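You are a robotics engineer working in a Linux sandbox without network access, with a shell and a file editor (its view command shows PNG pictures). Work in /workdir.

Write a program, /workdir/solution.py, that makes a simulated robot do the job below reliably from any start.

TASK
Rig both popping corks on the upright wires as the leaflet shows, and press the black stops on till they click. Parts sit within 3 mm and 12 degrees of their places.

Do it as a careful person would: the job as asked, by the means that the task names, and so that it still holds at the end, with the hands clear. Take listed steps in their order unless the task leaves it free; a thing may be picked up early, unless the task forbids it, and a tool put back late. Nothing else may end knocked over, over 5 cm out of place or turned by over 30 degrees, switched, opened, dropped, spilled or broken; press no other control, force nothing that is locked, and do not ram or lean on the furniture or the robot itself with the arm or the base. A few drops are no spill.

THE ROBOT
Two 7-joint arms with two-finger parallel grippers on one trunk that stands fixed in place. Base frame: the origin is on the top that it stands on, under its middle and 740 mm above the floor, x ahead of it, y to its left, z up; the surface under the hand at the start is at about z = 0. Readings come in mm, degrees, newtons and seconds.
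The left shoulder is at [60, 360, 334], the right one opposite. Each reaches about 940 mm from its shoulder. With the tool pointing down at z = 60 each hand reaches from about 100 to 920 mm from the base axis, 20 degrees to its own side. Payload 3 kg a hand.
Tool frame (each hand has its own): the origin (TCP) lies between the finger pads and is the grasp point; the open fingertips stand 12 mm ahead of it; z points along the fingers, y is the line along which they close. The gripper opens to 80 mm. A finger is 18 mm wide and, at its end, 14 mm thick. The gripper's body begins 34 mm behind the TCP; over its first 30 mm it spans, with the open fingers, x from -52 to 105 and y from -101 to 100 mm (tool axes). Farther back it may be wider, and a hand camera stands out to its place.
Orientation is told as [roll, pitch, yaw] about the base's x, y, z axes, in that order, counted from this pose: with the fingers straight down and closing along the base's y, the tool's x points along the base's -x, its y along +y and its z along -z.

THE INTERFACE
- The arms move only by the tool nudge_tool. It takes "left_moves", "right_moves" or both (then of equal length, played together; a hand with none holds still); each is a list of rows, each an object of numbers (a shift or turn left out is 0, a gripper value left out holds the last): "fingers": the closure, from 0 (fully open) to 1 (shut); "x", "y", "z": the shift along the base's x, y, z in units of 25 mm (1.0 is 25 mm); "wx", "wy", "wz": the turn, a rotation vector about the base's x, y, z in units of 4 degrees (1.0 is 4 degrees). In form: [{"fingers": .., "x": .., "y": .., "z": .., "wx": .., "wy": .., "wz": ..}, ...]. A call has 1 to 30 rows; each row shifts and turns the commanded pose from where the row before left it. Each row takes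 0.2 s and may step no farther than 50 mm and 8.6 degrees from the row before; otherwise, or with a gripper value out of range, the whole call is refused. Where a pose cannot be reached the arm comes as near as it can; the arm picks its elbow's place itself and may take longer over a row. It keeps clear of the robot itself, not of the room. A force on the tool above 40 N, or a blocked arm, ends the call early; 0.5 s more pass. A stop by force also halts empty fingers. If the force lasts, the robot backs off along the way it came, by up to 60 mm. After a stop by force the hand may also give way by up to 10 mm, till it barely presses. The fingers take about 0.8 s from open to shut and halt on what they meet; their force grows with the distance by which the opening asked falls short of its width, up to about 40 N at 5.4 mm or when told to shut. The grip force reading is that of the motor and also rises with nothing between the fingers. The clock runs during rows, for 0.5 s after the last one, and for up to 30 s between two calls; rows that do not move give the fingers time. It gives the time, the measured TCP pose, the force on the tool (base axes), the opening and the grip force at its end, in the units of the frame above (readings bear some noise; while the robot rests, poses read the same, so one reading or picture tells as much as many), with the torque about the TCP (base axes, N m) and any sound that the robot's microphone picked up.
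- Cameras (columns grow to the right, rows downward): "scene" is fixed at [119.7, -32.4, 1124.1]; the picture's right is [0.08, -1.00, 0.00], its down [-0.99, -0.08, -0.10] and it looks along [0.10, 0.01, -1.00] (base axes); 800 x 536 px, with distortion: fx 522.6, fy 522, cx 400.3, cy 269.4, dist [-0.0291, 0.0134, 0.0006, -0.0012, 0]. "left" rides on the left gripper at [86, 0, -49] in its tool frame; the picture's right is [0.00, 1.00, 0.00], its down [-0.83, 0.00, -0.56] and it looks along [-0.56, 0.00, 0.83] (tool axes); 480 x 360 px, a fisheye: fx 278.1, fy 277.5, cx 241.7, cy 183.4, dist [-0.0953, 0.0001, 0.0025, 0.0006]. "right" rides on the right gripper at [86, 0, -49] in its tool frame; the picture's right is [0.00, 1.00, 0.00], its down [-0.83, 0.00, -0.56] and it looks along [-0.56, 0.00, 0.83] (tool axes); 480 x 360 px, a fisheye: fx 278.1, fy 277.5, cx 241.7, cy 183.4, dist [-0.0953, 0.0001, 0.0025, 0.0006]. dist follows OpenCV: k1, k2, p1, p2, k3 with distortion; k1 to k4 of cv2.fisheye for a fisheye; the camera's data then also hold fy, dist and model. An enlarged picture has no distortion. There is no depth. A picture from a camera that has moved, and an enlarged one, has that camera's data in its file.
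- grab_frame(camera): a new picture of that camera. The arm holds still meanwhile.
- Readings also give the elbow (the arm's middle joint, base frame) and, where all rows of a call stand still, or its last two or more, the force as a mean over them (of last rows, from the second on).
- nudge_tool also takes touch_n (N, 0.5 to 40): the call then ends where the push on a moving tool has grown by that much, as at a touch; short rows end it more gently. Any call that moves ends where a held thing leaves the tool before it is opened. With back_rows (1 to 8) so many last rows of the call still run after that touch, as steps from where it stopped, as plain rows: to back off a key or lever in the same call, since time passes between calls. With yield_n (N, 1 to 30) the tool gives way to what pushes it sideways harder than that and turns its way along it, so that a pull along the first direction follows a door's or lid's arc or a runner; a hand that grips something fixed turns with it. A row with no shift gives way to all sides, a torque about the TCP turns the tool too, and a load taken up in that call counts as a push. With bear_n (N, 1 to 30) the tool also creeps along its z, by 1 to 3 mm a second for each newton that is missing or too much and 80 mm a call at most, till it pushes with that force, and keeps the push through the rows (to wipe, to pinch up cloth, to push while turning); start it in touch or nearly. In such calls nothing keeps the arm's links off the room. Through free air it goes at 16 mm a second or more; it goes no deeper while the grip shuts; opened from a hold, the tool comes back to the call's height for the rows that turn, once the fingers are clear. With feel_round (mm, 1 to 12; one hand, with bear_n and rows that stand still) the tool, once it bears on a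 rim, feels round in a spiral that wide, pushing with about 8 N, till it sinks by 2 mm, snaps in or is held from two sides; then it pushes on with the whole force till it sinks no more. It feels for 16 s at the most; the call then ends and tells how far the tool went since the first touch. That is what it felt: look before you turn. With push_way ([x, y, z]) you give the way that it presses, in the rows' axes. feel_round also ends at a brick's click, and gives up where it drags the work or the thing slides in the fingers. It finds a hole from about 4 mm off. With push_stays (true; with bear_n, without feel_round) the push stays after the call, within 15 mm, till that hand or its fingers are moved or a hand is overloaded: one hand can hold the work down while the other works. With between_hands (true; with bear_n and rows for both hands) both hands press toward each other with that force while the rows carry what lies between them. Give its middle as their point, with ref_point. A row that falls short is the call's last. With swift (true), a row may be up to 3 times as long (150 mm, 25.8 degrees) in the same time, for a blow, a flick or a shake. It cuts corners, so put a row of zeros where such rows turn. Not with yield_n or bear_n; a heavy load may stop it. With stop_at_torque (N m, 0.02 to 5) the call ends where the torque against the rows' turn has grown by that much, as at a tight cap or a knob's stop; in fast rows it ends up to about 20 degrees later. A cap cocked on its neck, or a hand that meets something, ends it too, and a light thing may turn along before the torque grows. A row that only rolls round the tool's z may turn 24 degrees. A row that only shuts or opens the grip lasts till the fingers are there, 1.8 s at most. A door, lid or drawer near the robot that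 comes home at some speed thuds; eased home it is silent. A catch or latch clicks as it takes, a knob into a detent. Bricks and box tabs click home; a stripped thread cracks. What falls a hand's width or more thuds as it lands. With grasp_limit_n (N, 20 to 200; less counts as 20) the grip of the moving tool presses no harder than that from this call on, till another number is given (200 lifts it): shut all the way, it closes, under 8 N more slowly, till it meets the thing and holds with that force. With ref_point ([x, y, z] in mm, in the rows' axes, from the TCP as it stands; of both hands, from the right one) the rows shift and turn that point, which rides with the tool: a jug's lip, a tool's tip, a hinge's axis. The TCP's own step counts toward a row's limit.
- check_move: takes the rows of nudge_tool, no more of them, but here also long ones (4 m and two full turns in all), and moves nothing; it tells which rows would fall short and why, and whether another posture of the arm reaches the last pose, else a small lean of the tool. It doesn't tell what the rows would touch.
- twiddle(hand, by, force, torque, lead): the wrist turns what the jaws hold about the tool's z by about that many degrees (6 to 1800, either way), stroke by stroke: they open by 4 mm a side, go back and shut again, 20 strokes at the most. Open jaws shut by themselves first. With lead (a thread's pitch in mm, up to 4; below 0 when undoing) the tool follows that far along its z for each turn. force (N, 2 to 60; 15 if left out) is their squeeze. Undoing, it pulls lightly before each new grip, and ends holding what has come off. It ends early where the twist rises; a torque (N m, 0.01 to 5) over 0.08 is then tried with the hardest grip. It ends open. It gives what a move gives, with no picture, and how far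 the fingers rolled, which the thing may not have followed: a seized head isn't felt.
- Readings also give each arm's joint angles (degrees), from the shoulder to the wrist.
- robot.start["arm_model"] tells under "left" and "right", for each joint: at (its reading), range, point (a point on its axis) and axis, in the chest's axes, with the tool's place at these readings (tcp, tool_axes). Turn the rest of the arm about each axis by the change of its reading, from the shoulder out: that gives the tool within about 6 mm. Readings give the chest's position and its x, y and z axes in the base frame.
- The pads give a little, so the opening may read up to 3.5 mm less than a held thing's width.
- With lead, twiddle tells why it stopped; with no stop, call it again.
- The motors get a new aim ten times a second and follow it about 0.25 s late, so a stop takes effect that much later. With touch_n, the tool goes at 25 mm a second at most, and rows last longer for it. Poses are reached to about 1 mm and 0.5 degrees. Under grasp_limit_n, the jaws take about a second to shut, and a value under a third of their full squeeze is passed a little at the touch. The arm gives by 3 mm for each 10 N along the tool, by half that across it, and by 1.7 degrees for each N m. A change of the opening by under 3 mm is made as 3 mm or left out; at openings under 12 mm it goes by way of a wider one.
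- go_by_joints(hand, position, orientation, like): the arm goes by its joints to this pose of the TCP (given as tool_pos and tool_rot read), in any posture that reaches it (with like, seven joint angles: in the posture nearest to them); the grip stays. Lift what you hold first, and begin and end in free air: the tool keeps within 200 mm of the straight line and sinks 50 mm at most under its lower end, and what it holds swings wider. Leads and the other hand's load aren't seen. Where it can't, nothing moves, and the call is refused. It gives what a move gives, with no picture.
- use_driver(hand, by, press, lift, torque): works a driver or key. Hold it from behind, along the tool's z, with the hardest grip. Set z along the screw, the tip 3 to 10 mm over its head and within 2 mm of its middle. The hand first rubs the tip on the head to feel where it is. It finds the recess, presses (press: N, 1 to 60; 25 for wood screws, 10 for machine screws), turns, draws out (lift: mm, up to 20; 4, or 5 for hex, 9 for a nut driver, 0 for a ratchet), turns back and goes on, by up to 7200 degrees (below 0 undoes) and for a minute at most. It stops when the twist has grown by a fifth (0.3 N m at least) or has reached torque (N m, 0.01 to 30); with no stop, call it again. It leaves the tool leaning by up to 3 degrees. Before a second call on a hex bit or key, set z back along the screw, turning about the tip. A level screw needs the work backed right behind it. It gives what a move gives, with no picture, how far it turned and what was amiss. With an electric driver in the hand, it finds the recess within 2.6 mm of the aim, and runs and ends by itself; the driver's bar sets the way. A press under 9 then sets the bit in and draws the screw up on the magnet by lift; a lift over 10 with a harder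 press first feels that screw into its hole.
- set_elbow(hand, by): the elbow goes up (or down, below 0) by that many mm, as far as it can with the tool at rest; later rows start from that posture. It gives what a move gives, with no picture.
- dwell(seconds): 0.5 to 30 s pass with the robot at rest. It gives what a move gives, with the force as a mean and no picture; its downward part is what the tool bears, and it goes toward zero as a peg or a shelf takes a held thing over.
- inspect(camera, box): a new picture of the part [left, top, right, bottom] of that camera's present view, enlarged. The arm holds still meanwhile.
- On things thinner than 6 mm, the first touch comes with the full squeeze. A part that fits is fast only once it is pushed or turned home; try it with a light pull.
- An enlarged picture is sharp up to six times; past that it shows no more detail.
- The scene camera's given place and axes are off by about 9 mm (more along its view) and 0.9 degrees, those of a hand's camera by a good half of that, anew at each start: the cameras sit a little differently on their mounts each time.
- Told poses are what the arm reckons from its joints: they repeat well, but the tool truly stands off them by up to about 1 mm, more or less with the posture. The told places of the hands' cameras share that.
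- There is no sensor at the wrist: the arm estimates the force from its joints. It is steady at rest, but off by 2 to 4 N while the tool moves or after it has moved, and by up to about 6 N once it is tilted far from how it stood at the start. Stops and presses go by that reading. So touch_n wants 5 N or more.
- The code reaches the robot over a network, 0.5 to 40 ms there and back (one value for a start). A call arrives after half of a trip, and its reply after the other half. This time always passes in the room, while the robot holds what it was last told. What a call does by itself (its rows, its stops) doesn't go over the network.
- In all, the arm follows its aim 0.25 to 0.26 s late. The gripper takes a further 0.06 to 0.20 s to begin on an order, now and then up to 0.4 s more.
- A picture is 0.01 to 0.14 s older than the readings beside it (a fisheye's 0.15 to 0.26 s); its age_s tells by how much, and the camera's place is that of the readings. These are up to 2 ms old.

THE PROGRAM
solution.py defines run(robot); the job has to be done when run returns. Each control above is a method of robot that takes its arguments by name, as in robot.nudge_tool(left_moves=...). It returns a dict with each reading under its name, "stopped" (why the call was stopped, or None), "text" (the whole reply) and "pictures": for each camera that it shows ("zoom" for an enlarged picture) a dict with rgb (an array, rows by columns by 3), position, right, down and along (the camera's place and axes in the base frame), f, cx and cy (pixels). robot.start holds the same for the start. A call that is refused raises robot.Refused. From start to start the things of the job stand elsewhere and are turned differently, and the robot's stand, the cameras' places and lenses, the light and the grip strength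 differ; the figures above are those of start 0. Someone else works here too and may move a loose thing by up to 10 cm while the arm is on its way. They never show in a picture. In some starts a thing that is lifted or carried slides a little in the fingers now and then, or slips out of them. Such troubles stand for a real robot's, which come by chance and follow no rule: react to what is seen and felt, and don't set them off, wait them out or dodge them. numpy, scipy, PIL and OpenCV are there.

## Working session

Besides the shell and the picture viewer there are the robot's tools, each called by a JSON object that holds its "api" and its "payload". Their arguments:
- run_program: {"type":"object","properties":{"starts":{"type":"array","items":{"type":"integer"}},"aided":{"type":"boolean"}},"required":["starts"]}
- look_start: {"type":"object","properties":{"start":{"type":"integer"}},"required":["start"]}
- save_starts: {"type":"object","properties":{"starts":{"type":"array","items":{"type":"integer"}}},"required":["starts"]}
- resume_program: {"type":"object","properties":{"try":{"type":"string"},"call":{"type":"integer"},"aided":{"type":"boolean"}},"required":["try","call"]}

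Start 0 reads:
clock: 0.0
left_tool_pos: [478.2, 326.8, 340.2]
left_tool_rot: [0.0, -0.1, 0.0]
left_force: [0.0, 0.0, 0.0]
left_torque: [0.0, 0.0, 0.0]
left_grip_width: 80.0
left_grasp_force: 0.1
left_joint angles: [3.6, -22.7, 0.8, 141.1, 0.4, 61.5, 4.2]
left_elbow: [13.9, 362.0, 657.0]
right_tool_pos: [568.9, -168.8, 352.4]
right_tool_rot: [0.0, 0.0, 0.0]
right_force: [0.0, 0.0, 0.0]
right_torque: [0.0, 0.0, 0.0]
right_grip_width: 80.0
right_grasp_force: 0.1
right_joint angles: [16.0, -1.6, 4.5, 117.4, 0.1, 64.2, 20.5]
right_elbow: [129.0, -333.0, 652.1]
chest position: [-0.1, -0.0, 334.1]
chest axes: [[1.0, 0.0, 0.0], [0.0, 1.0, 0.0], [0.0, 0.0, 1.0]]
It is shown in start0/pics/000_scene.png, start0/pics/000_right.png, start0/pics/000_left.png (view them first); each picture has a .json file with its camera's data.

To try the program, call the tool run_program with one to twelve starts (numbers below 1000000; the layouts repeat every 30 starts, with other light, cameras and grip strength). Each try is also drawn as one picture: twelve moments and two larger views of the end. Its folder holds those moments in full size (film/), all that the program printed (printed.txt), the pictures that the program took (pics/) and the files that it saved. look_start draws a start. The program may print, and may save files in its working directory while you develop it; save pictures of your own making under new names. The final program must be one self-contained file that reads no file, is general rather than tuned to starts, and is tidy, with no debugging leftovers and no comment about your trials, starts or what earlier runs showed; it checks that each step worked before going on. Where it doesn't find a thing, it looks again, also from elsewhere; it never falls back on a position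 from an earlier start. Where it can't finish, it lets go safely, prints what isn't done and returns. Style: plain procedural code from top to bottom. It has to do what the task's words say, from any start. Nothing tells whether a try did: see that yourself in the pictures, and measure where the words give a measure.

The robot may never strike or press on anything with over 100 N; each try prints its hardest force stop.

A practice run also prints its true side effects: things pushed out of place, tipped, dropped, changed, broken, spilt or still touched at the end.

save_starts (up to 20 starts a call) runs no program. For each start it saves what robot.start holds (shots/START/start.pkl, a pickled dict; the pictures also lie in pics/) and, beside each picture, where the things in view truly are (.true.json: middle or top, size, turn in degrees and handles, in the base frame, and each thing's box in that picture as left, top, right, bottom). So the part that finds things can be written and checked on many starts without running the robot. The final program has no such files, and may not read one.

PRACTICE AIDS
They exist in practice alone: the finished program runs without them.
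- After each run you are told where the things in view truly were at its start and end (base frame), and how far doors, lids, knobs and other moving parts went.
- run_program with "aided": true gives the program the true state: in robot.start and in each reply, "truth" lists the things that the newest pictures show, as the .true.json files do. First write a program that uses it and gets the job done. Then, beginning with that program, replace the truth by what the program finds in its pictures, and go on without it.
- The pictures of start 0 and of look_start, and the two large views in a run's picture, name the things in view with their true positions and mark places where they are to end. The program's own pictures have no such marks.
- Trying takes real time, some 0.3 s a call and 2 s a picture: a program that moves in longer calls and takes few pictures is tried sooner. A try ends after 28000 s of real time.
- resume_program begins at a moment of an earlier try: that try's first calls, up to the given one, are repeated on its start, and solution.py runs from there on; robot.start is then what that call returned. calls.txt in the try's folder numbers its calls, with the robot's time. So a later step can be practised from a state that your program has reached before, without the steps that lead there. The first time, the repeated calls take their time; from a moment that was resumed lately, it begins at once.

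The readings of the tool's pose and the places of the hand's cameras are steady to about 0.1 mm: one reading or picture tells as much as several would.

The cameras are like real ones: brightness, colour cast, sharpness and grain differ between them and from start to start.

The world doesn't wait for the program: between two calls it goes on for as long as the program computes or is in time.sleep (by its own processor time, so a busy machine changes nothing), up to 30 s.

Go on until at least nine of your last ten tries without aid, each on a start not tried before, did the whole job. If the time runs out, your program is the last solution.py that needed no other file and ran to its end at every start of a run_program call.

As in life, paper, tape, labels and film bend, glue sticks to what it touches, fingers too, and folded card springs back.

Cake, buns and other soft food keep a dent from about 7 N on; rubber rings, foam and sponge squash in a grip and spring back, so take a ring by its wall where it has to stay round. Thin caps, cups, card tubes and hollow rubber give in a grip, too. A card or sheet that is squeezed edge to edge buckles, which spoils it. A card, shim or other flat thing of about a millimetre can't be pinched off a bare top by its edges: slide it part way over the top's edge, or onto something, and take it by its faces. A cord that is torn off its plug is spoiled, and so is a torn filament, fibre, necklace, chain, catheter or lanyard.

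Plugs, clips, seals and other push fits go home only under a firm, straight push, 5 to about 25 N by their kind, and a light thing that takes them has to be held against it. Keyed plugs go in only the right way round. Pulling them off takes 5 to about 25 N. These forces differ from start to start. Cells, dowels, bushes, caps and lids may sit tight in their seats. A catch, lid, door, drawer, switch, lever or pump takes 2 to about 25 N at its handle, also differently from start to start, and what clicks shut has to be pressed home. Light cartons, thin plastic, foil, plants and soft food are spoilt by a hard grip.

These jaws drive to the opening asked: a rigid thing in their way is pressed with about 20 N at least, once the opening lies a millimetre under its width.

```bash
cd /workdir; ls -laR . | head -50; cat start0/pics/*.json
```

```text
.:
total 16
drwxr-xr-x  4 agent agent 4096 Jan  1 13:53 .
drwxr-xr-x 22 root  root  4096 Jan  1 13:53 ..
drwxr-xr-x  2 agent agent 4096 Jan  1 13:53 pics
drwxr-xr-x  3 agent agent 4096 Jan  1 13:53 start0

./pics:
total 8
drwxr-xr-x 2 agent agent 4096 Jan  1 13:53 .
drwxr-xr-x 4 agent agent 4096 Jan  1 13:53 ..

./start0:
total 12
drwxr-xr-x 3 agent agent 4096 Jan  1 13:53 .
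drwxr-xr-x 4 agent agent 4096 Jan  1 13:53 ..
drwxr-xr-x 2 agent agent 4096 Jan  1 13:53 pics

./start0/pics:
total 1044
drwxr-xr-x 2 agent agent   4096 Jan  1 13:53 .
drwxr-xr-x 3 agent agent   4096 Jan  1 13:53 ..
-rw-r--r-- 1 agent agent    268 Jan  1  1970 000_left.json
-rw-r--r-- 1 agent agent 282224 Jan  1  1970 000_left.png
-rw-r--r-- 1 agent agent    268 Jan  1  1970 000_right.json
-rw-r--r-- 1 agent agent 260440 Jan  1  1970 000_right.png
-rw-r--r-- 1 agent agent    273 Jan  1  1970 000_scene.json
-rw-r--r-- 1 agent agent 501162 Jan  1  1970 000_scene.png
{"position": [392.8, 327.0, 389.0], "right": [-0.0005, 1.0, 0.0005], "down": [0.8267, 0.0001, 0.5627], "along": [0.5627, 0.0008, -0.8267], "f": 278.1, "cx": 241.7, "cy": 183.4, "fy": 277.5, "dist": [-0.0953, 0.0001, 0.0025, 0.0006], "model": "fisheye", "age_s": 0.182}{"position": [482.0, -170.2, 401.3], "right": [-0.0004, 1.0, 0.001], "down": [0.8275, -0.0002, 0.5615], "along": [0.5615, 0.001, -0.8275], "f": 278.1, "cx": 241.7, "cy": 183.4, "fy": 277.5, "dist": [-0.0953, 0.0001, 0.0025, 0.0006], "model": "fisheye", "age_s": 0.237}{"position": [119.7, -32.4, 1124.1], "right": [0.076, -0.9971, 0.0], "down": [-0.9923, -0.0756, -0.0982], "along": [0.098, 0.0075, -0.9952], "f": 522.6, "cx": 400.3, "cy": 269.4, "fy": 522.0, "dist": [-0.0291, 0.0134, 0.0006, -0.0012, 0], "model": "radial", "age_s": 0.103}
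```

View /workdir/start0/pics/000_scene.png

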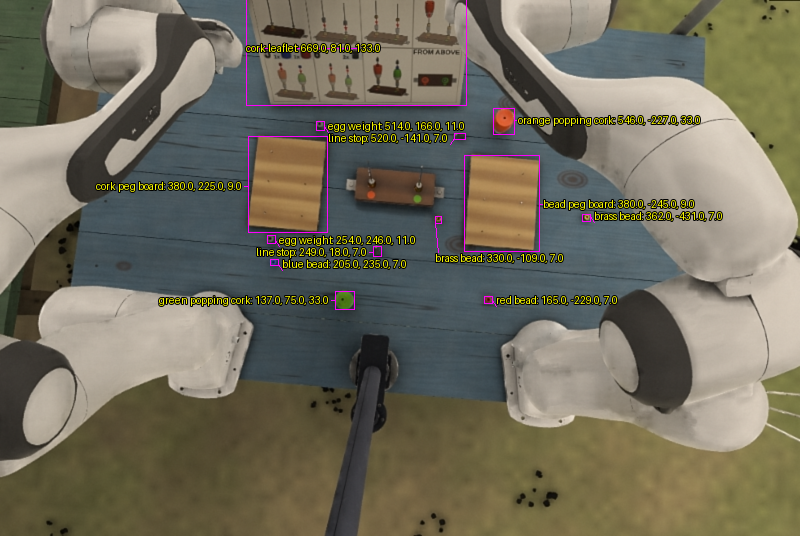

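View /workdir/start0/pics/000_right.png

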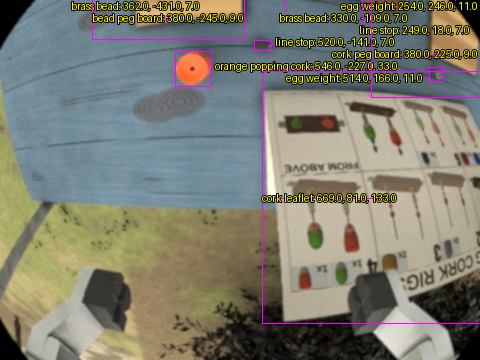

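View /workdir/start0/pics/000_left.png

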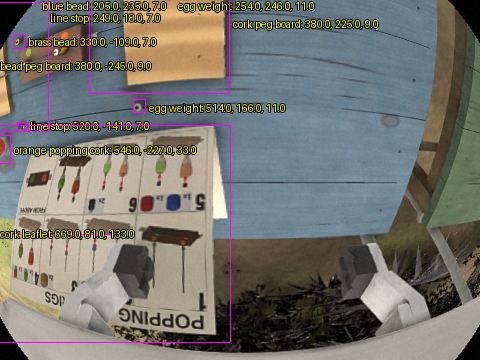

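{"api": "save_starts", "payload": {"starts": [0,1,2,3,4,5,6,7,8,9,10,11,12,13,14,15,16,17,18,19]}}

```text
shots/0: start.pkl, pics/000_scene.true.json, pics/000_right.true.json, pics/000_left.true.json
shots/1: start.pkl, pics/000_scene.true.json, pics/000_right.true.json, pics/000_left.true.json
shots/2: start.pkl, pics/000_scene.true.json, pics/000_right.true.json, pics/000_left.true.json
shots/3: start.pkl, pics/000_scene.true.json, pics/000_right.true.json, pics/000_left.true.json
shots/4: start.pkl, pics/000_scene.true.json, pics/000_right.true.json, pics/000_left.true.json
shots/5: start.pkl, pics/000_scene.true.json, pics/000_right.true.json, pics/000_left.true.json
shots/6: start.pkl, pics/000_scene.true.json, pics/000_right.true.json, pics/000_left.true.json
shots/7: start.pkl, pics/000_scene.true.json, pics/000_right.true.json, pics/000_left.true.json
shots/8: start.pkl, pics/000_scene.true.json, pics/000_right.true.json, pics/000_left.true.json
shots/9: start.pkl, pics/000_scene.true.json, pics/000_right.true.json, pics/000_left.true.json
shots/10: start.pkl, pics/000_scene.true.json, pics/000_right.true.json, pics/000_left.true.json
shots/11: start.pkl, pics/000_scene.true.json, pics/000_right.true.json, pics/000_left.true.json
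shots/12: start.pkl, pics/000_scene.true.json, pics/000_right.true.json, pics/000_left.true.json
shots/13: start.pkl, pics/000_scene.true.json, pics/000_right.true.json, pics/000_left.true.json
shots/14: start.pkl, pics/000_scene.true.json, pics/000_right.true.json, pics/000_left.true.json
shots/15: start.pkl, pics/000_scene.true.json, pics/000_right.true.json, pics/000_left.true.json
shots/16: start.pkl, pics/000_scene.true.json, pics/000_right.true.json, pics/000_left.true.json
shots/17: start.pkl, pics/000_scene.true.json, pics/000_right.true.json, pics/000_left.true.json
shots/18: start.pkl, pics/000_scene.true.json, pics/000_right.true.json, pics/000_left.true.json
shots/19: start.pkl, pics/000_scene.true.json, pics/000_right.true.json, pics/000_left.true.json
```

{"api": "save_starts", "payload": {"starts": [20,21,22,23,24,25,26,27,28,29]}}

```text
shots/20: start.pkl, pics/000_scene.true.json, pics/000_right.true.json, pics/000_left.true.json
shots/21: start.pkl, pics/000_scene.true.json, pics/000_right.true.json, pics/000_left.true.json
shots/22: start.pkl, pics/000_scene.true.json, pics/000_right.true.json, pics/000_left.true.json
shots/23: start.pkl, pics/000_scene.true.json, pics/000_right.true.json, pics/000_left.true.json
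shots/24: start.pkl, pics/000_scene.true.json, pics/000_right.true.json, pics/000_left.true.json
shots/25: start.pkl, pics/000_scene.true.json, pics/000_right.true.json, pics/000_left.true.json
shots/26: start.pkl, pics/000_scene.true.json, pics/000_right.true.json, pics/000_left.true.json
shots/27: start.pkl, pics/000_scene.true.json, pics/000_right.true.json, pics/000_left.true.json
shots/28: start.pkl, pics/000_scene.true.json, pics/000_right.true.json, pics/000_left.true.json
shots/29: start.pkl, pics/000_scene.true.json, pics/000_right.true.json, pics/000_left.true.json
```

{"api": "look_start", "payload": {"start": 1}}

```text
clock: 0.0
left_tool_pos: [661.7, 198.7, 387.1]
left_tool_rot: [0.0, 0.0, 0.0]
left_force: [0.0, 0.0, 0.0]
left_torque: [0.0, 0.0, 0.0]
left_grip_width: 80.0
left_grasp_force: 0.0
left_joint angles: [11.0, 11.5, 4.4, 95.5, -0.9, 73.0, 15.6]
left_elbow: [200.1, 326.0, 627.1]
right_tool_pos: [499.0, -383.6, 366.0]
right_tool_rot: [0.0, -0.1, -0.1]
right_force: [0.0, 0.0, 0.0]
right_torque: [0.0, 0.0, 0.0]
right_grip_width: 80.0
right_grasp_force: 0.0
right_joint angles: [-2.3, -20.2, -0.7, 135.0, -0.3, 65.1, -2.8]
right_elbow: [28.1, -360.1, 658.9]
chest position: [-0.1, -0.0, 334.1]
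chest axes: [[1.0, -0.0002, 0.0], [0.0002, 1.0, 0.0], [0.0, 0.0, 1.0]]
pictures: runs/003_start1/pics/000_scene.png, runs/003_start1/pics/000_right.png, runs/003_start1/pics/000_left.png
```

```bash
cd /workdir; ls; ls shots/0 shots/0/pics; cat shots/0/pics/000_scene.true.json; nproc; free -g; python3 -c "import cv2, scipy, numpy; print(cv2.__version__, scipy.__version__, numpy.__version__)"; pip list 2>/dev/null
```

```text
pics
runs
shots
start0
shots/0:
pics
start.pkl

shots/0/pics:
000_left.json
000_left.png
000_left.true.json
000_right.json
000_right.png
000_right.true.json
000_scene.json
000_scene.png
000_scene.true.json
{"time_s": 0.0, "things": [{"name": "egg weight", "centre": [254.0, 246.0, 11.0], "size": [15.0, 15.0, 22.0], "yaw": -106.0, "tilt": 0, "foot_top_z": [0.0, 22.0], "box": [267, 235, 275, 243]}, {"name": "brass bead", "centre": [362.0, -431.0, 7.0], "size": [14.0, 14.0, 13.0], "yaw": 117.0, "tilt": 0, "foot_top_z": [0.0, 13.0], "box": [582, 214, 590, 221]}, {"name": "orange popping cork", "centre": [546.0, -227.0, 33.0], "size": [40.0, 38.0, 66.0], "yaw": 45.0, "tilt": 0, "foot_top_z": [0.0, 66.0], "box": [493, 108, 514, 134]}, {"name": "red bead", "centre": [165.0, -229.0, 7.0], "size": [14.0, 14.0, 14.0], "yaw": 94.0, "tilt": 0, "foot_top_z": [0.0, 14.0], "box": [484, 296, 492, 303]}, {"name": "egg weight", "centre": [514.0, 166.0, 11.0], "size": [15.0, 15.0, 22.0], "yaw": 99.0, "tilt": 0, "foot_top_z": [0.0, 22.0], "box": [316, 121, 324, 130]}, {"name": "brass bead", "centre": [330.0, -109.0, 7.0], "size": [14.0, 14.0, 13.0], "yaw": -175.0, "tilt": 0, "foot_top_z": [0.0, 13.0], "box": [435, 216, 441, 223]}, {"name": "green popping cork", "centre": [137.0, 75.0, 33.0], "size": [38.0, 36.0, 66.0], "yaw": 79.0, "tilt": 0, "foot_top_z": [0.0, 66.0],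 "box": [335, 291, 354, 309]}, {"name": "blue bead", "centre": [205.0, 235.0, 7.0], "size": [14.0, 14.0, 14.0], "yaw": 49.0, "tilt": 0, "foot_top_z": [0.0, 14.0], "box": [270, 259, 278, 265]}, {"name": "line stop", "centre": [249.0, 18.0, 7.0], "size": [13.0, 13.0, 22.0], "yaw": 19.0, "tilt": 90, "foot_top_z": [0.0, 13.0], "box": [373, 246, 381, 256]}, {"name": "line stop", "centre": [520.0, -141.0, 7.0], "size": [13.0, 13.0, 22.0], "yaw": 87.0, "tilt": 90, "foot_top_z": [0.0, 13.0], "box": [454, 133, 465, 139]}, {"name": "cork peg board", "centre": [380.0, 225.0, 9.0], "size": [150.0, 200.0, 18.0], "yaw": -90.0, "tilt": 0, "foot_top_z": [0.0, 18.0], "box": [248, 136, 327, 232]}, {"name": "cork leaflet", "centre": [669.0, 81.0, 133.0], "size": [420.0, 193.0, 265.0], "yaw": -85.0, "tilt": 0, "foot_top_z": [0.0, 265.0], "box": [246, -3, 466, 105]}, {"name": "bead peg board", "centre": [380.0, -245.0, 9.0], "size": [150.0, 200.0, 18.0], "yaw": -90.0, "tilt": 0, "foot_top_z": [0.0, 18.0], "box": [464, 155, 539, 251]}]}2
               total        used        free      shared  buff/cache   available
Mem:               3           0           3           0           0           3
Swap:              0           0           0
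4.12.0 1.16.1 2.3.5
```

View /workdir/runs/003_start1/pics/000_scene.png

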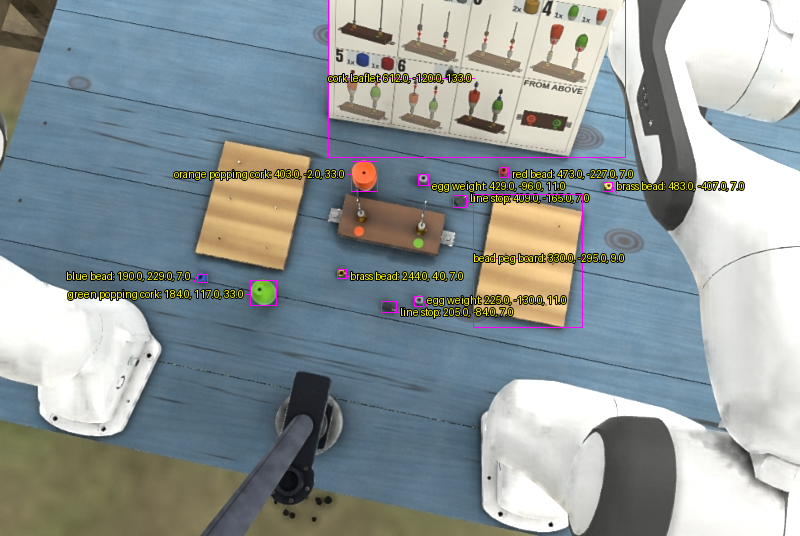

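```bash
cd /workdir; cat > tab.py <<'E'
import json,pickle
for s in range(30):
    d={}
    for c in ['scene','left','right']:
        for t in json.load(open(f'shots/{s}/pics/000_{c}.true.json'))['things']:
            d[(t['name'],tuple(t['centre']))]=t
    st=pickle.load(open(f'shots/{s}/start.pkl','rb'))
    print('==',s,st['left_tool_pos'],st['right_tool_pos'],st['pictures']['scene']['position'], len(d))
    print('  '+'; '.join(f"{k[0]} {[int(x) for x in k[1]]} {[int(x) for x in t['size']]} y{t['yaw']:.0f} t{t['tilt']:.0f}" for k,t in sorted(d.items())))
E
python3 tab.py; python3 -c "
import pickle
st=pickle.load(open('shots/0/start.pkl','rb'))
for k,v in st.items():
    if k!='pictures': print(k,v)
for k,v in st['pictures'].items(): print(k,{a:b for a,b in v.items() if a!='rgb'})
"
```

```text
== 0 [478.2, 326.8, 340.2] [568.9, -168.8, 352.4] [ 119.7  -32.4 1124.1] 13
  bead peg board [380, -245, 9] [150, 200, 18] y-90 t0; blue bead [205, 235, 7] [14, 14, 14] y49 t0; brass bead [330, -109, 7] [14, 14, 13] y-175 t0; brass bead [362, -431, 7] [14, 14, 13] y117 t0; cork leaflet [669, 81, 133] [420, 193, 265] y-85 t0; cork peg board [380, 225, 9] [150, 200, 18] y-90 t0; egg weight [254, 246, 11] [15, 15, 22] y-106 t0; egg weight [514, 166, 11] [15, 15, 22] y99 t0; green popping cork [137, 75, 33] [38, 36, 66] y79 t0; line stop [249, 18, 7] [13, 13, 22] y19 t90; line stop [520, -141, 7] [13, 13, 22] y87 t90; orange popping cork [546, -227, 33] [40, 38, 66] y45 t0; red bead [165, -229, 7] [14, 14, 14] y94 t0
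== 1 [661.7, 198.7, 387.1] [499.0, -383.6, 366.0] [  63.1 -129.5 1123.1] 12
  bead peg board [330, -295, 9] [150, 200, 18] y-90 t0; blue bead [190, 229, 7] [14, 14, 14] y59 t0; brass bead [244, 4, 7] [14, 14, 13] y60 t0; brass bead [483, -407, 7] [14, 14, 13] y-21 t0; cork leaflet [612, -120, 133] [420, 193, 265] y-88 t0; egg weight [225, -130, 11] [15, 15, 22] y177 t0; egg weight [429, -96, 11] [15, 15, 22] y-145 t0; green popping cork [184, 117, 33] [38, 36, 66] y139 t0; line stop [205, -84, 7] [13, 13, 22] y-103 t90; line stop [409, -165, 7] [13, 13, 22] y-44 t90; orange popping cork [403, -2, 33] [40, 38, 66] y47 t0; red bead [473, -227, 7] [14, 14, 14] y-68 t0
== 2 [600.1, 175.7, 352.1] [621.7, -311.9, 409.7] [ 292.5 -927.5  418. ] 12
  blue bead [434, 173, 17] [14, 14, 14] y-82 t0; brass bead [305, -62, 7] [14, 14, 13] y-69 t0; brass bead [449, -175, 7] [14, 14, 13] y8 t0; cork leaflet [657, -193, 133] [420, 193, 265] y-80 t0; cork peg board [473, 159, 9] [150, 200, 18] y-91 t0; egg weight [383, 180, 21] [15, 15, 22] y109 t0; egg weight [456, -82, 11] [15, 15, 22] y-60 t0; green popping cork [350, 341, 33] [38, 36, 66] y-111 t0; line stop [291, -400, 7] [13, 13, 22] y13 t90; line stop [452, -418, 7] [13, 13, 22] y-114 t90; orange popping cork [236, -201, 43] [40, 38, 66] y-34 t0; red bead [498, -41, 7] [14, 14, 14] y-103 t0
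== 3 [510.3, 322.9, 385.8] [483.5, -41.0, 380.3] [ 69.4 950.9 433.6] 12
  bead peg board [431, -208, 9] [150, 200, 18] y-90 t0; blue bead [240, 59, 7] [14, 14, 14] y-158 t0; brass bead [208, -178, 7] [14, 14, 13] y67 t0; brass bead [345, 231, 17] [14, 14, 13] y-119 t0; cork leaflet [689, -62, 133] [420, 193, 265] y-91 t0; cork peg board [403, 321, 9] [150, 200, 18] y-75 t0; egg weight [429, 395, 21] [15, 15, 22] y-125 t0; green popping cork [496, 337, 43] [38, 36, 66] y8 t0; line stop [272, -44, 7] [13, 13, 22] y133 t90; line stop [459, -30, 7] [13, 13, 22] y-148 t90; orange popping cork [515, -168, 43] [40, 38, 66] y-92 t0; red bead [318, -260, 6] [14, 14, 14] y-85 t90
== 4 [539.7, 118.5, 327.5] [457.8, -262.6, 397.8] [118.2 779.9 418. ] 13
  bead peg board [384, -272, 9] [150, 200, 18] y-89 t0; blue bead [258, 146, 17] [14, 14, 14] y55 t0; brass bead [191, -111, 7] [14, 14, 13] y-106 t0; brass bead [321, 154, 17] [14, 14, 13] y-3 t0; cork leaflet [617, -17, 133] [420, 193, 265] y-95 t0; cork peg board [273, 151, 9] [150, 200, 18] y-116 t0; egg weight [210, 235, 21] [15, 15, 22] y-63 t0; egg weight [468, -17, 11] [15, 15, 22] y-121 t0; green popping cork [441, 196, 33] [38, 36, 66] y37 t0; line stop [201, -341, 7] [13, 13, 22] y-7 t90; line stop [458, -324, 17] [13, 13, 22] y-112 t90; orange popping cork [475, -274, 43] [40, 38, 66] y90 t0; red bead [175, -260, 7] [14, 14, 14] y-173 t0
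== 5 [633.3, 267.6, 366.1] [513.0, -210.1, 401.8] [ 213.7 -950.3  433.8] 12
  bead peg board [380, -245, 9] [150, 200, 18] y-90 t0; blue bead [505, 181, 7] [14, 14, 14] y-19 t0; brass bead [234, 206, 6] [14, 14, 13] y-74 t90; brass bead [472, -134, 7] [14, 14, 13] y-55 t0; cork leaflet [679, -51, 133] [420, 193, 265] y-85 t0; egg weight [331, -81, 11] [15, 15, 22] y-136 t0; egg weight [429, 231, 21] [15, 15, 22] y24 t0; green popping cork [168, 10, 33] [38, 36, 66] y90 t0; line stop [269, -341, 7] [13, 13, 22] y20 t90; line stop [513, -208, 7] [13, 13, 22] y109 t90; orange popping cork [504, 34, 33] [40, 38, 66] y73 t0; red bead [495, -348, 7] [14, 14, 14] y-11 t0
== 6 [519.1, 391.0, 373.4] [480.5, -65.6, 388.2] [-429.8 1918.3 1027.4] 12
  bead peg board [330, -195, 9] [150, 200, 18] y-90 t0; blue bead [279, 73, 7] [14, 14, 14] y-110 t0; brass bead [481, -65, 7] [14, 14, 13] y95 t0; cork leaflet [624, 83, 133] [420, 193, 265] y-96 t0; cork peg board [355, 245, 9] [150, 200, 18] y-94 t0; egg weight [227, -81, 11] [15, 15, 22] y-47 t0; egg weight [339, 204, 21] [15, 15, 22] y-111 t0; green popping cork [398, 387, 33] [38, 36, 66] y-166 t0; line stop [274, 124, 7] [13, 13, 22] y54 t90; line stop [432, -332, 7] [13, 13, 22] y141 t90; orange popping cork [442, -8, 33] [40, 38, 66] y100 t0; red bead [504, -208, 7] [14, 14, 14] y167 t0
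== 7 [439.5, 383.9, 383.5] [531.8, -64.7, 371.2] [ 113.  -801.9  395.1] 13
  bead peg board [330, -195, 9] [150, 200, 18] y-90 t0; blue bead [366, 427, 7] [14, 14, 14] y-177 t0; brass bead [165, -244, 7] [14, 14, 13] y-81 t0; brass bead [215, 168, 7] [14, 14, 13] y-29 t0; cork leaflet [637, 47, 133] [420, 193, 265] y-88 t0; cork peg board [330, 275, 9] [150, 200, 18] y-90 t0; egg weight [156, 96, 11] [15, 15, 22] y97 t0; egg weight [275, 151, 11] [15, 15, 22] y-55 t0; green popping cork [389, 367, 33] [38, 36, 66] y68 t0; line stop [202, 36, 7] [13, 13, 22] y-19 t90; line stop [210, -299, 7] [13, 13, 22] y-43 t90; orange popping cork [431, 15, 33] [40, 38, 66] y80 t0; red bead [172, -67, 7] [14, 14, 14] y-27 t0
== 8 [582.9, 299.2, 348.2] [499.8, -157.9, 413.1] [ 154.3 -986.2  373.9] 13
  bead peg board [395, -315, 9] [150, 200, 18] y-127 t0; blue bead [431, 297, 7] [14, 14, 14] y113 t0; brass bead [236, -189, 7] [14, 14, 13] y-13 t0; brass bead [281, 13, 7] [14, 14, 13] y-92 t0; cork leaflet [653, -123, 133] [420, 193, 265] y-87 t0; cork peg board [380, 175, 9] [150, 200, 18] y-90 t0; egg weight [150, 141, 11] [15, 15, 22] y-34 t0; egg weight [517, 67, 11] [15, 15, 22] y-160 t0; green popping cork [441, 76, 20] [38, 36, 66] y22 t102; line stop [394, -408, 17] [13, 13, 22] y-76 t90; line stop [458, -100, 7] [13, 13, 22] y61 t90; orange popping cork [337, -82, 33] [40, 38, 66] y-9 t0; red bead [199, -6, 7] [14, 14, 14] y-170 t0
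== 9 [513.1, 273.0, 368.7] [578.0, -198.5, 370.0] [  63.7  280.3 1016.4] 13
  bead peg board [381, -205, 9] [150, 200, 18] y-102 t0; blue bead [306, 125, 7] [14, 14, 14] y-24 t0; brass bead [223, 62, 7] [14, 14, 13] y-134 t0; brass bead [304, -31, 7] [14, 14, 13] y77 t0; cork leaflet [655, -34, 133] [420, 193, 265] y-92 t0; cork peg board [343, 314, 9] [150, 200, 18] y-97 t0; egg weight [172, 20, 11] [15, 15, 22] y19 t0; egg weight [467, 162, 11] [15, 15, 22] y-94 t0; green popping cork [189, 192, 18] [38, 36, 66] y-125 t90; line stop [395, -152, 17] [13, 13, 22] y-32 t90; line stop [478, 88, 7] [13, 13, 22] y-15 t90; orange popping cork [295, -217, 43] [40, 38, 66] y134 t0; red bead [503, 32, 7] [14, 14, 14] y-110 t0
== 10 [567.9, 146.4, 353.7] [558.3, -334.4, 329.9] [ -37.3 -901.6  460.8] 10
  bead peg board [280, -245, 9] [150, 200, 18] y-90 t0; brass bead [239, 16, 7] [14, 14, 13] y51 t0; brass bead [495, 170, 7] [14, 14, 13] y-117 t0; cork leaflet [572, -84, 133] [420, 193, 265] y-91 t0; egg weight [392, -12, 11] [15, 15, 22] y36 t0; green popping cork [361, 92, 33] [38, 36, 66] y-177 t0; line stop [213, -35, 7] [13, 13, 22] y36 t90; line stop [433, -83, 7] [13, 13, 22] y157 t90; orange popping cork [405, -188, 33] [40, 38, 66] y-176 t0; red bead [424, -296, 7] [14, 14, 14] y-136 t0
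== 11 [517.2, 395.0, 345.5] [582.7, -110.5, 388.5] [ 61.8 896.7 430.1] 12
  blue bead [383, 270, 17] [14, 14, 14] y-97 t0; brass bead [272, 195, 17] [14, 14, 13] y-144 t0; brass bead [274, -114, 7] [14, 14, 13] y-129 t0; cork leaflet [635, 19, 133] [420, 193, 265] y-91 t0; cork peg board [292, 225, 9] [150, 200, 18] y-52 t0; egg weight [220, -24, 11] [15, 15, 22] y-115 t0; egg weight [381, 214, 21] [15, 15, 22] y-115 t0; green popping cork [316, 424, 33] [38, 36, 66] y101 t0; line stop [403, 55, 7] [13, 13, 22] y93 t90; line stop [493, -89, 7] [13, 13, 22] y-142 t90; orange popping cork [392, -214, 43] [40, 38, 66] y96 t0; red bead [267, -155, 17] [14, 14, 14] y-113 t0
== 12 [410.4, 365.3, 431.5] [679.9, -122.4, 385.6] [ 53.2 834.4 397.6] 12
  blue bead [256, 229, 7] [14, 14, 14] y-67 t0; brass bead [318, 78, 7] [14, 14, 13] y-111 t0; brass bead [378, -257, 7] [14, 14, 13] y-171 t0; cork leaflet [682, 142, 133] [420, 193, 265] y-88 t0; cork peg board [380, 325, 9] [150, 200, 18] y-90 t0; egg weight [307, 149, 11] [15, 15, 22] y-120 t0; egg weight [512, 159, 11] [15, 15, 22] y-78 t0; green popping cork [496, 54, 33] [38, 36, 66] y27 t0; line stop [125, -209, 7] [13, 13, 22] y77 t90; line stop [312, 191, 7] [13, 13, 22] y109 t90; orange popping cork [291, -9, 33] [40, 38, 66] y-171 t0; red bead [265, 145, 7] [14, 14, 14] y87 t0
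== 13 [509.6, 437.4, 334.8] [483.2, -47.0, 418.9] [  -50.3 -1129.5   489. ] 12
  blue bead [454, 39, 7] [14, 14, 14] y27 t0; brass bead [228, 22, 7] [14, 14, 13] y-77 t0; brass bead [267, 14, 7] [14, 14, 13] y-171 t0; cork leaflet [638, -42, 133] [420, 193, 265] y-90 t0; cork peg board [317, 274, 9] [150, 200, 18] y-63 t0; egg weight [292, 276, 21] [15, 15, 22] y72 t0; egg weight [448, 289, 7] [15, 15, 22] y117 t90; green popping cork [350, 184, 33] [38, 36, 66] y102 t0; line stop [424, -79, 7] [13, 13, 22] y59 t90; line stop [457, -26, 7] [13, 13, 22] y-68 t90; orange popping cork [242, -43, 33] [40, 38, 66] y-77 t0; red bead [235, -320, 7] [14, 14, 14] y-90 t0
== 14 [668.3, 138.5, 388.7] [447.5, -299.6, 371.7] [  61.6 -906.4  473.3] 12
  bead peg board [416, -374, 9] [150, 200, 18] y-104 t0; blue bead [149, 33, 7] [14, 14, 14] y-109 t0; brass bead [226, -121, 7] [14, 14, 13] y129 t0; brass bead [522, -188, 7] [14, 14, 13] y-154 t0; cork leaflet [653, -124, 133] [420, 193, 265] y-90 t0; egg weight [258, 185, 11] [15, 15, 22] y172 t0; egg weight [474, -91, 11] [15, 15, 22] y-4 t0; green popping cork [433, 130, 43] [38, 36, 66] y145 t0; line stop [217, -278, 7] [13, 13, 22] y59 t90; line stop [306, -117, 7] [13, 13, 22] y-114 t90; orange popping cork [338, -383, 43] [40, 38, 66] y-32 t0; red bead [207, -179, 7] [14, 14, 14] y-81 t0
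== 15 [591.3, 267.1, 333.3] [636.1, -199.2, 400.3] [-27.6 832.4 380.5] 10
  blue bead [359, 425, 7] [14, 14, 14] y-82 t0; cork leaflet [662, 4, 133] [420, 193, 265] y-96 t0; cork peg board [380, 275, 9] [150, 200, 18] y-90 t0; egg weight [436, 149, 11] [15, 15, 22] y71 t0; egg weight [519, 233, 11] [15, 15, 22] y66 t0; green popping cork [297, 156, 33] [38, 36, 66] y150 t0; line stop [290, -295, 7] [13, 13, 22] y135 t90; line stop [387, -186, 17] [13, 13, 22] y76 t90; orange popping cork [480, -8, 17] [40, 38, 66] y-153 t82; red bead [270, 66, 7] [14, 14, 14] y-51 t0
== 16 [496.1, 287.4, 368.8] [589.3, -136.0, 421.6] [  94.5 -802.5  367.8] 12
  blue bead [260, 47, 7] [14, 14, 14] y-49 t0; brass bead [237, 91, 7] [14, 14, 13] y-134 t0; brass bead [406, -311, 7] [14, 14, 13] y95 t0; cork leaflet [654, 109, 133] [420, 193, 265] y-87 t0; cork peg board [380, 275, 9] [150, 200, 18] y-90 t0; egg weight [303, 116, 11] [15, 15, 22] y81 t0; egg weight [470, -53, 11] [15, 15, 22] y-145 t0; green popping cork [470, 103, 33] [38, 36, 66] y95 t0; line stop [279, 158, 7] [13, 13, 22] y61 t90; line stop [359, -270, 7] [13, 13, 22] y106 t90; orange popping cork [491, -150, 33] [40, 38, 66] y155 t0; red bead [306, 57, 7] [14, 14, 14] y109 t0
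== 17 [499.3, 459.6, 366.0] [479.2, -76.6, 394.4] [ -20.8   99.2 1113.5] 11
  blue bead [141, 220, 7] [14, 14, 14] y128 t0; brass bead [150, -267, 7] [14, 14, 13] y-27 t0; brass bead [183, 401, 7] [14, 14, 13] y-119 t0; cork leaflet [539, 54, 133] [420, 193, 265] y-80 t0; egg weight [188, 80, 11] [15, 15, 22] y142 t0; egg weight [229, 333, 21] [15, 15, 22] y-31 t0; green popping cork [374, 322, 43] [38, 36, 66] y142 t0; line stop [128, -131, 7] [13, 13, 22] y-75 t90; line stop [141, 61, 7] [13, 13, 22] y26 t90; orange popping cork [328, -162, 43] [40, 38, 66] y170 t0; red bead [368, -26, 7] [14, 14, 14] y126 t0
== 18 [495.3, 250.0, 418.7] [515.0, -134.2, 377.4] [ -50.9   -7.9 1084.8] 11
  blue bead [152, 147, 7] [14, 14, 14] y28 t0; brass bead [132, 3, 7] [14, 14, 13] y163 t0; brass bead [385, 61, 7] [14, 14, 13] y173 t0; cork leaflet [522, 39, 133] [420, 193, 265] y-88 t0; egg weight [202, 23, 11] [15, 15, 22] y128 t0; egg weight [325, 268, 21] [15, 15, 22] y30 t0; green popping cork [260, 155, 33] [38, 36, 66] y64 t0; line stop [165, 34, 7] [13, 13, 22] y83 t90; line stop [209, -272, 17] [13, 13, 22] y-180 t90; orange popping cork [83, -16, 33] [40, 38, 66] y-107 t0; red bead [222, -86, 7] [14, 14, 14] y7 t0
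== 19 [428.1, 360.6, 337.4] [556.8, -58.3, 347.1] [-3.000e-01  9.537e+02  4.964e+02] 11
  blue bead [196, 68, 7] [14, 14, 14] y64 t0; brass bead [391, -214, 17] [14, 14, 13] y7 t0; brass bead [548, 369, 7] [14, 14, 13] y-118 t0; cork leaflet [651, 91, 133] [420, 193, 265] y-86 t0; cork peg board [372, 270, 9] [150, 200, 18] y-89 t0; egg weight [486, 102, 11] [15, 15, 22] y-79 t0; green popping cork [322, 242, 43] [38, 36, 66] y179 t0; line stop [239, -25, 7] [13, 13, 22] y-10 t90; line stop [302, 102, 7] [13, 13, 22] y33 t90; orange popping cork [456, -63, 33] [40, 38, 66] y-144 t0; red bead [292, 49, 7] [14, 14, 14] y-102 t0
== 20 [528.0, 181.4, 357.6] [432.3, -300.0, 348.6] [-109.5  -72.4 1076.7] 13
  bead peg board [322, -362, 9] [150, 200, 18] y-90 t0; blue bead [324, 125, 17] [14, 14, 14] y150 t0; brass bead [226, -163, 7] [14, 14, 13] y-86 t0; brass bead [412, 0, 7] [14, 14, 13] y-58 t0; cork leaflet [628, -140, 133] [420, 193, 265] y-95 t0; cork peg board [330, 115, 9] [150, 200, 18] y-88 t0; egg weight [200, 244, 11] [15, 15, 22] y41 t0; egg weight [462, 4, 11] [15, 15, 22] y-3 t0; green popping cork [249, -29, 33] [38, 36, 66] y94 t0; line stop [400, -332, 17] [13, 13, 22] y127 t90; line stop [457, -176, 7] [13, 13, 22] y152 t90; orange popping cork [424, -236, 33] [40, 38, 66] y-146 t0; red bead [478, -450, 7] [14, 14, 14] y22 t0
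== 21 [546.9, 323.1, 403.2] [503.0, -147.2, 435.0] [  -6.8   73.8 1134.3] 11
  blue bead [422, 40, 6] [14, 14, 14] y-32 t90; brass bead [212, -28, 7] [14, 14, 13] y156 t0; brass bead [401, -480, 7] [14, 14, 13] y-11 t0; cork leaflet [689, -185, 133] [420, 193, 265] y-88 t0; egg weight [189, 136, 11] [15, 15, 22] y-25 t0; egg weight [531, 243, 11] [15, 15, 22] y62 t0; green popping cork [366, 189, 43] [38, 36, 66] y152 t0; line stop [473, -56, 7] [13, 13, 22] y130 t90; line stop [519, -210, 7] [13, 13, 22] y-18 t90; orange popping cork [289, -231, 43] [40, 38, 66] y-178 t0; red bead [199, -369, 7] [14, 14, 14] y-153 t0
== 22 [583.7, 112.3, 351.3] [477.5, -362.6, 337.6] [-90.2   2.3 882.6] 12
  bead peg board [290, -395, 9] [150, 200, 18] y-112 t0; blue bead [74, 106, 7] [14, 14, 14] y-132 t0; brass bead [229, -375, 17] [14, 14, 13] y-8 t0; brass bead [435, 25, 7] [14, 14, 13] y35 t0; cork leaflet [577, -50, 133] [420, 193, 265] y-93 t0; egg weight [345, 16, 11] [15, 15, 22] y-3 t0; egg weight [355, -106, 11] [15, 15, 22] y-10 t0; green popping cork [209, 249, 33] [38, 36, 66] y42 t0; line stop [396, -36, 7] [13, 13, 22] y-113 t90; line stop [413, -209, 7] [13, 13, 22] y96 t90; orange popping cork [508, -345, 33] [40, 38, 66] y-156 t0; red bead [145, -219, 7] [14, 14, 14] y110 t0
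== 23 [555.2, 10.6, 418.0] [499.5, -448.5, 377.8] [103.3 589.4 518.5] 12
  bead peg board [371, -308, 9] [150, 200, 18] y-86 t0; blue bead [294, 52, 17] [14, 14, 14] y129 t0; brass bead [194, -46, 7] [14, 14, 13] y-34 t0; brass bead [268, -82, 7] [14, 14, 13] y43 t0; cork leaflet [643, -142, 133] [420, 193, 265] y-92 t0; egg weight [284, -132, 11] [15, 15, 22] y-17 t0; egg weight [510, -48, 11] [15, 15, 22] y134 t0; green popping cork [222, 83, 43] [38, 36, 66] y-69 t0; line stop [322, -460, 7] [13, 13, 22] y-52 t90; line stop [327, -319, 17] [13, 13, 22] y76 t90; orange popping cork [244, -185, 33] [40, 38, 66] y145 t0; red bead [141, -184, 7] [14, 14, 14] y116 t0
== 24 [512.6, 361.6, 402.0] [536.6, -100.7, 359.9] [ 85.2 927.5 464.2] 13
  bead peg board [305, -148, 9] [150, 200, 18] y-98 t0; blue bead [518, 200, 7] [14, 14, 14] y-115 t0; brass bead [274, 137, 7] [14, 14, 13] y-97 t0; brass bead [285, 76, 7] [14, 14, 13] y131 t0; cork leaflet [671, 121, 133] [420, 193, 265] y-91 t0; cork peg board [380, 325, 9] [150, 200, 18] y-90 t0; egg weight [453, 7, 11] [15, 15, 22] y157 t0; egg weight [538, 341, 11] [15, 15, 22] y18 t0; green popping cork [412, 471, 33] [38, 36, 66] y-18 t0; line stop [258, -32, 6] [13, 13, 22] y-61 t89; line stop [310, 33, 7] [13, 13, 22] y-106 t90; orange popping cork [521, -241, 33] [40, 38, 66] y177 t0; red bead [270, 178, 7] [14, 14, 14] y1 t0
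== 25 [492.4, 309.2, 367.9] [548.3, -133.2, 373.3] [168.1 771.  512. ] 13
  bead peg board [315, -224, 9] [150, 200, 18] y-79 t0; blue bead [517, 143, 7] [14, 14, 14] y7 t0; brass bead [451, 83, 7] [14, 14, 13] y55 t0; brass bead [495, -212, 7] [14, 14, 13] y-176 t0; cork leaflet [679, -35, 133] [420, 193, 265] y-92 t0; cork peg board [332, 310, 9] [150, 200, 18] y-88 t0; egg weight [324, 242, 21] [15, 15, 22] y121 t0; egg weight [461, 236, 11] [15, 15, 22] y131 t0; green popping cork [253, 159, 33] [38, 36, 66] y-63 t0; line stop [273, -223, 17] [13, 13, 22] y-118 t90; line stop [346, -288, 17] [13, 13, 22] y-121 t90; orange popping cork [294, 63, 33] [40, 38, 66] y-170 t0; red bead [487, -103, 7] [14, 14, 14] y-94 t0
== 26 [599.0, 218.2, 395.2] [605.6, -286.3, 388.8] [  88.7 -817.5  387.1] 13
  bead peg board [380, -295, 9] [150, 200, 18] y-90 t0; blue bead [332, -10, 7] [14, 14, 14] y81 t0; brass bead [208, -37, 7] [14, 14, 13] y88 t0; brass bead [506, -152, 7] [14, 14, 13] y53 t0; cork leaflet [677, 69, 133] [420, 193, 265] y-85 t0; cork peg board [415, 152, 9] [150, 200, 18] y-102 t0; egg weight [278, 18, 11] [15, 15, 22] y-175 t0; egg weight [430, 83, 21] [15, 15, 22] y-48 t0; green popping cork [474, 303, 33] [38, 36, 66] y26 t0; line stop [128, -106, 7] [13, 13, 22] y113 t90; line stop [468, -36, 7] [13, 13, 22] y-133 t90; orange popping cork [594, -221, 33] [40, 38, 66] y-78 t0; red bead [281, -143, 7] [14, 14, 14] y-144 t0
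== 27 [570.2, 208.3, 384.5] [535.9, -258.1, 428.8] [ 110.  -937.7  504.8] 12
  blue bead [333, -196, 7] [14, 14, 14] y-166 t0; brass bead [535, -26, 7] [14, 14, 13] y163 t0; brass bead [545, -282, 7] [14, 14, 13] y85 t0; cork leaflet [680, -59, 133] [420, 193, 265] y-88 t0; cork peg board [380, 175, 9] [150, 200, 18] y-90 t0; egg weight [233, 109, 11] [15, 15, 22] y11 t0; egg weight [473, -51, 11] [15, 15, 22] y9 t0; green popping cork [311, 3, 33] [38, 36, 66] y-105 t0; line stop [276, -187, 7] [13, 13, 22] y-117 t90; line stop [410, -366, 17] [13, 13, 22] y159 t90; orange popping cork [247, -78, 33] [40, 38, 66] y-112 t0; red bead [568, -383, 7] [14, 14, 14] y-125 t0
== 28 [431.0, 357.5, 338.6] [531.6, -126.0, 333.3] [212.5 815.3 540.7] 13
  bead peg board [380, -245, 9] [150, 200, 18] y-90 t0; blue bead [347, 247, 17] [14, 14, 14] y-117 t0; brass bead [196, -266, 7] [14, 14, 13] y88 t0; brass bead [491, -59, 7] [14, 14, 13] y49 t0; cork leaflet [660, 79, 133] [420, 193, 265] y-93 t0; cork peg board [380, 225, 9] [150, 200, 18] y-90 t0; egg weight [328, 56, 11] [15, 15, 22] y-139 t0; egg weight [472, 355, 11] [15, 15, 22] y47 t0; green popping cork [522, 272, 18] [38, 36, 66] y91 t90; line stop [444, -398, 7] [13, 13, 22] y177 t90; line stop [494, -110, 7] [13, 13, 22] y-19 t90; orange popping cork [338, -19, 33] [40, 38, 66] y154 t0; red bead [468, 43, 7] [14, 14, 14] y-130 t0
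== 29 [494.0, 302.2, 399.0] [601.3, -170.7, 336.5] [115.7 867.2 413.8] 13
  bead peg board [330, -195, 9] [150, 200, 18] y-90 t0; blue bead [394, 122, 6] [14, 14, 14] y-45 t90; brass bead [178, 128, 7] [14, 14, 13] y37 t0; brass bead [475, 223, 7] [14, 14, 13] y-117 t180; cork leaflet [643, 140, 133] [420, 193, 265] y-90 t0; cork peg board [352, 244, 9] [150, 200, 18] y-90 t0; egg weight [230, 143, 11] [15, 15, 22] y14 t0; egg weight [415, -56, 11] [15, 15, 22] y-168 t0; green popping cork [315, 380, 33] [38, 36, 66] y38 t0; line stop [182, -247, 7] [13, 13, 22] y-166 t90; line stop [272, -22, 7] [13, 13, 22] y-121 t90; orange popping cork [225, 33, 33] [40, 38, 66] y126 t0; red bead [218, -298, 7] [14, 14, 14] y-138 t0
stopped None
text clock: 0.0
left_tool_pos: [478.2, 326.8, 340.2]
left_tool_rot: [0.0, -0.1, 0.0]
left_force: [0.0, 0.0, 0.0]
left_torque: [0.0, 0.0, 0.0]
left_grip_width: 80.0
left_grasp_force: 0.1
left_joint angles: [3.6, -22.7, 0.8, 141.1, 0.4, 61.5, 4.2]
left_elbow: [13.9, 362.0, 657.0]
right_tool_pos: [568.9, -168.8, 352.4]
right_tool_rot: [0.0, 0.0, 0.0]
right_force: [0.0, 0.0, 0.0]
right_torque: [0.0, 0.0, 0.0]
right_grip_width: 80.0
right_grasp_force: 0.1
right_joint angles: [16.0, -1.6, 4.5, 117.4, 0.1, 64.2, 20.5]
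right_elbow: [129.0, -333.0, 652.1]
chest position: [-0.1, -0.0, 334.1]
chest axes: [[1.0, 0.0, 0.0], [0.0, 1.0, 0.0], [0.0, 0.0, 1.0]]
clock 0.0
left_tool_pos [478.2, 326.8, 340.2]
left_tool_rot [0.0, -0.1, 0.0]
left_force [0.0, 0.0, 0.0]
left_torque [0.0, 0.0, 0.0]
left_grip_width 80.0
left_grasp_force 0.1
left_joint angles [3.6, -22.7, 0.8, 141.1, 0.4, 61.5, 4.2]
left_elbow [13.9, 362.0, 657.0]
right_tool_pos [568.9, -168.8, 352.4]
right_tool_rot [0.0, 0.0, 0.0]
right_force [0.0, 0.0, 0.0]
right_torque [0.0, 0.0, 0.0]
right_grip_width 80.0
right_grasp_force 0.1
right_joint angles [16.0, -1.6, 4.5, 117.4, 0.1, 64.2, 20.5]
right_elbow [129.0, -333.0, 652.1]
chest position [-0.1, -0.0, 334.1]
chest axes [[1.0, 0.0, 0.0], [0.0, 1.0, 0.0], [0.0, 0.0, 1.0]]
arm_model {'left': {'at': [3.62, -22.69, 0.83, 141.13, 0.37, 61.47, 4.22], 'range': [[-164.0, 164.0], [-99.0, 99.0], [-164.0, 164.0], [6.0, 174.0], [-164.0, 164.0], [-33.0, 179.0], [-209.0, 119.0]], 'point': [[60.0, 360.0, 0.0], [60.0, 360.0, 0.0], [-61.6, 367.7, 291.6], [14.2, 361.7, 323.4], [390.1, 333.5, 213.0], [390.1, 333.5, 213.0], [478.0, 327.0, 106.2]], 'axis': [[0.0, 0.0, -1.0], [0.0631, 0.998, 0.0], [0.3849, -0.0244, -0.9226], [0.0765, 0.9971, 0.0056], [-0.8769, 0.0646, 0.4763], [0.0735, 0.9973, -0.0001], [-0.0015, 0.0002, 1.0]], 'slides': [False, False, False, False, False, False, False], 'tcp': [478.2, 327.0, 6.2], 'tool_axes': [[-1.0, -0.0002, -0.0015], [-0.0002, 1.0, -0.0002], [0.0015, -0.0002, -1.0]]}, 'right': {'at': [16.03, -1.57, 4.51, 117.35, 0.14, 64.2, 20.49], 'range': [[-164.0, 164.0], [-99.0, 99.0], [-164.0, 164.0], [6.0, 174.0], [-164.0, 164.0], [-33.0, 179.0], [-209.0, 119.0]], 'point': [[60.0, -360.0, 0.0], [60.0, -360.0, 0.0], [51.7, -362.4, 315.9], [128.9, -333.5, 318.2], [486.3, -199.7, 225.4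], [486.3, -199.7, 225.4], [568.8, -168.9, 118.5]], 'axis': [[0.0, 0.0, 1.0], [-0.2762, 0.9611, 0.0], [-0.0264, -0.0076, 0.9996], [-0.351, 0.9364, -0.0022], [0.8435, 0.3151, -0.435], [-0.35, 0.9368, 0.0], [0.0003, 0.0001, -1.0]], 'slides': [False, False, False, False, False, False, False], 'tcp': [568.8, -168.9, 18.5], 'tool_axes': [[-1.0, 0.0, -0.0003], [0.0, 1.0, 0.0001], [0.0003, 0.0001, -1.0]]}}
scene {'position': array([ 119.7,  -32.4, 1124.1]), 'right': array([ 0.076 , -0.9971,  0.    ]), 'down': array([-0.9923, -0.0756, -0.0982]), 'along': array([ 0.098 ,  0.0075, -0.9952]), 'f': 522.6, 'cx': 400.3, 'cy': 269.4, 'fy': 522.0, 'dist': array([-0.0291,  0.0134,  0.0006, -0.0012,  0.    ]), 'model': 'radial', 'age_s': 0.103}
right {'position': array([ 482. , -170.2,  401.3]), 'right': array([-4.e-04,  1.e+00,  1.e-03]), 'down': array([ 8.275e-01, -2.000e-04,  5.615e-01]), 'along': array([ 0.5615,  0.001 , -0.8275]), 'f': 278.1, 'cx': 241.7, 'cy': 183.4, 'fy': 277.5, 'dist': array([-0.0953,  0.0001,  0.0025,  0.0006]), 'model': 'fisheye', 'age_s': 0.237}
left {'position': array([392.8, 327. , 389. ]), 'right': array([-5.e-04,  1.e+00,  5.e-04]), 'down': array([8.267e-01, 1.000e-04, 5.627e-01]), 'along': array([ 5.627e-01,  8.000e-04, -8.267e-01]), 'f': 278.1, 'cx': 241.7, 'cy': 183.4, 'fy': 277.5, 'dist': array([-0.0953,  0.0001,  0.0025,  0.0006]), 'model': 'fisheye', 'age_s': 0.182}
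```

```bash
cd /workdir; mkdir -p v; cat > mont.py <<'E'
import sys,cv2,numpy as np
def mont(files,out,cols=2,scale=1.0):
    ims=[cv2.imread(f) if isinstance(f,str) else f for f in files]
    ims=[cv2.resize(i,None,fx=scale,fy=scale,interpolation=cv2.INTER_AREA if scale<1 else cv2.INTER_CUBIC) for i in ims]
    h=max(i.shape[0] for i in ims);w=max(i.shape[1] for i in ims)
    rows=(len(ims)+cols-1)//cols
    M=np.zeros((rows*h,cols*w,3),np.uint8)
    for k,i in enumerate(ims):
        M[k//cols*h:k//cols*h+i.shape[0],k%cols*w:k%cols*w+i.shape[1]]=i
    cv2.imwrite(out,M)
if __name__=='__main__':
    mont(sys.argv[4:],sys.argv[1],int(sys.argv[2]),float(sys.argv[3]))
E
python3 mont.py v/a.png 2 1 shots/{2,3,6,8}/pics/000_scene.png; python3 mont.py v/b.png 2 1 shots/{9,13,15,22}/pics/000_scene.png
```

```text
(no output)
```

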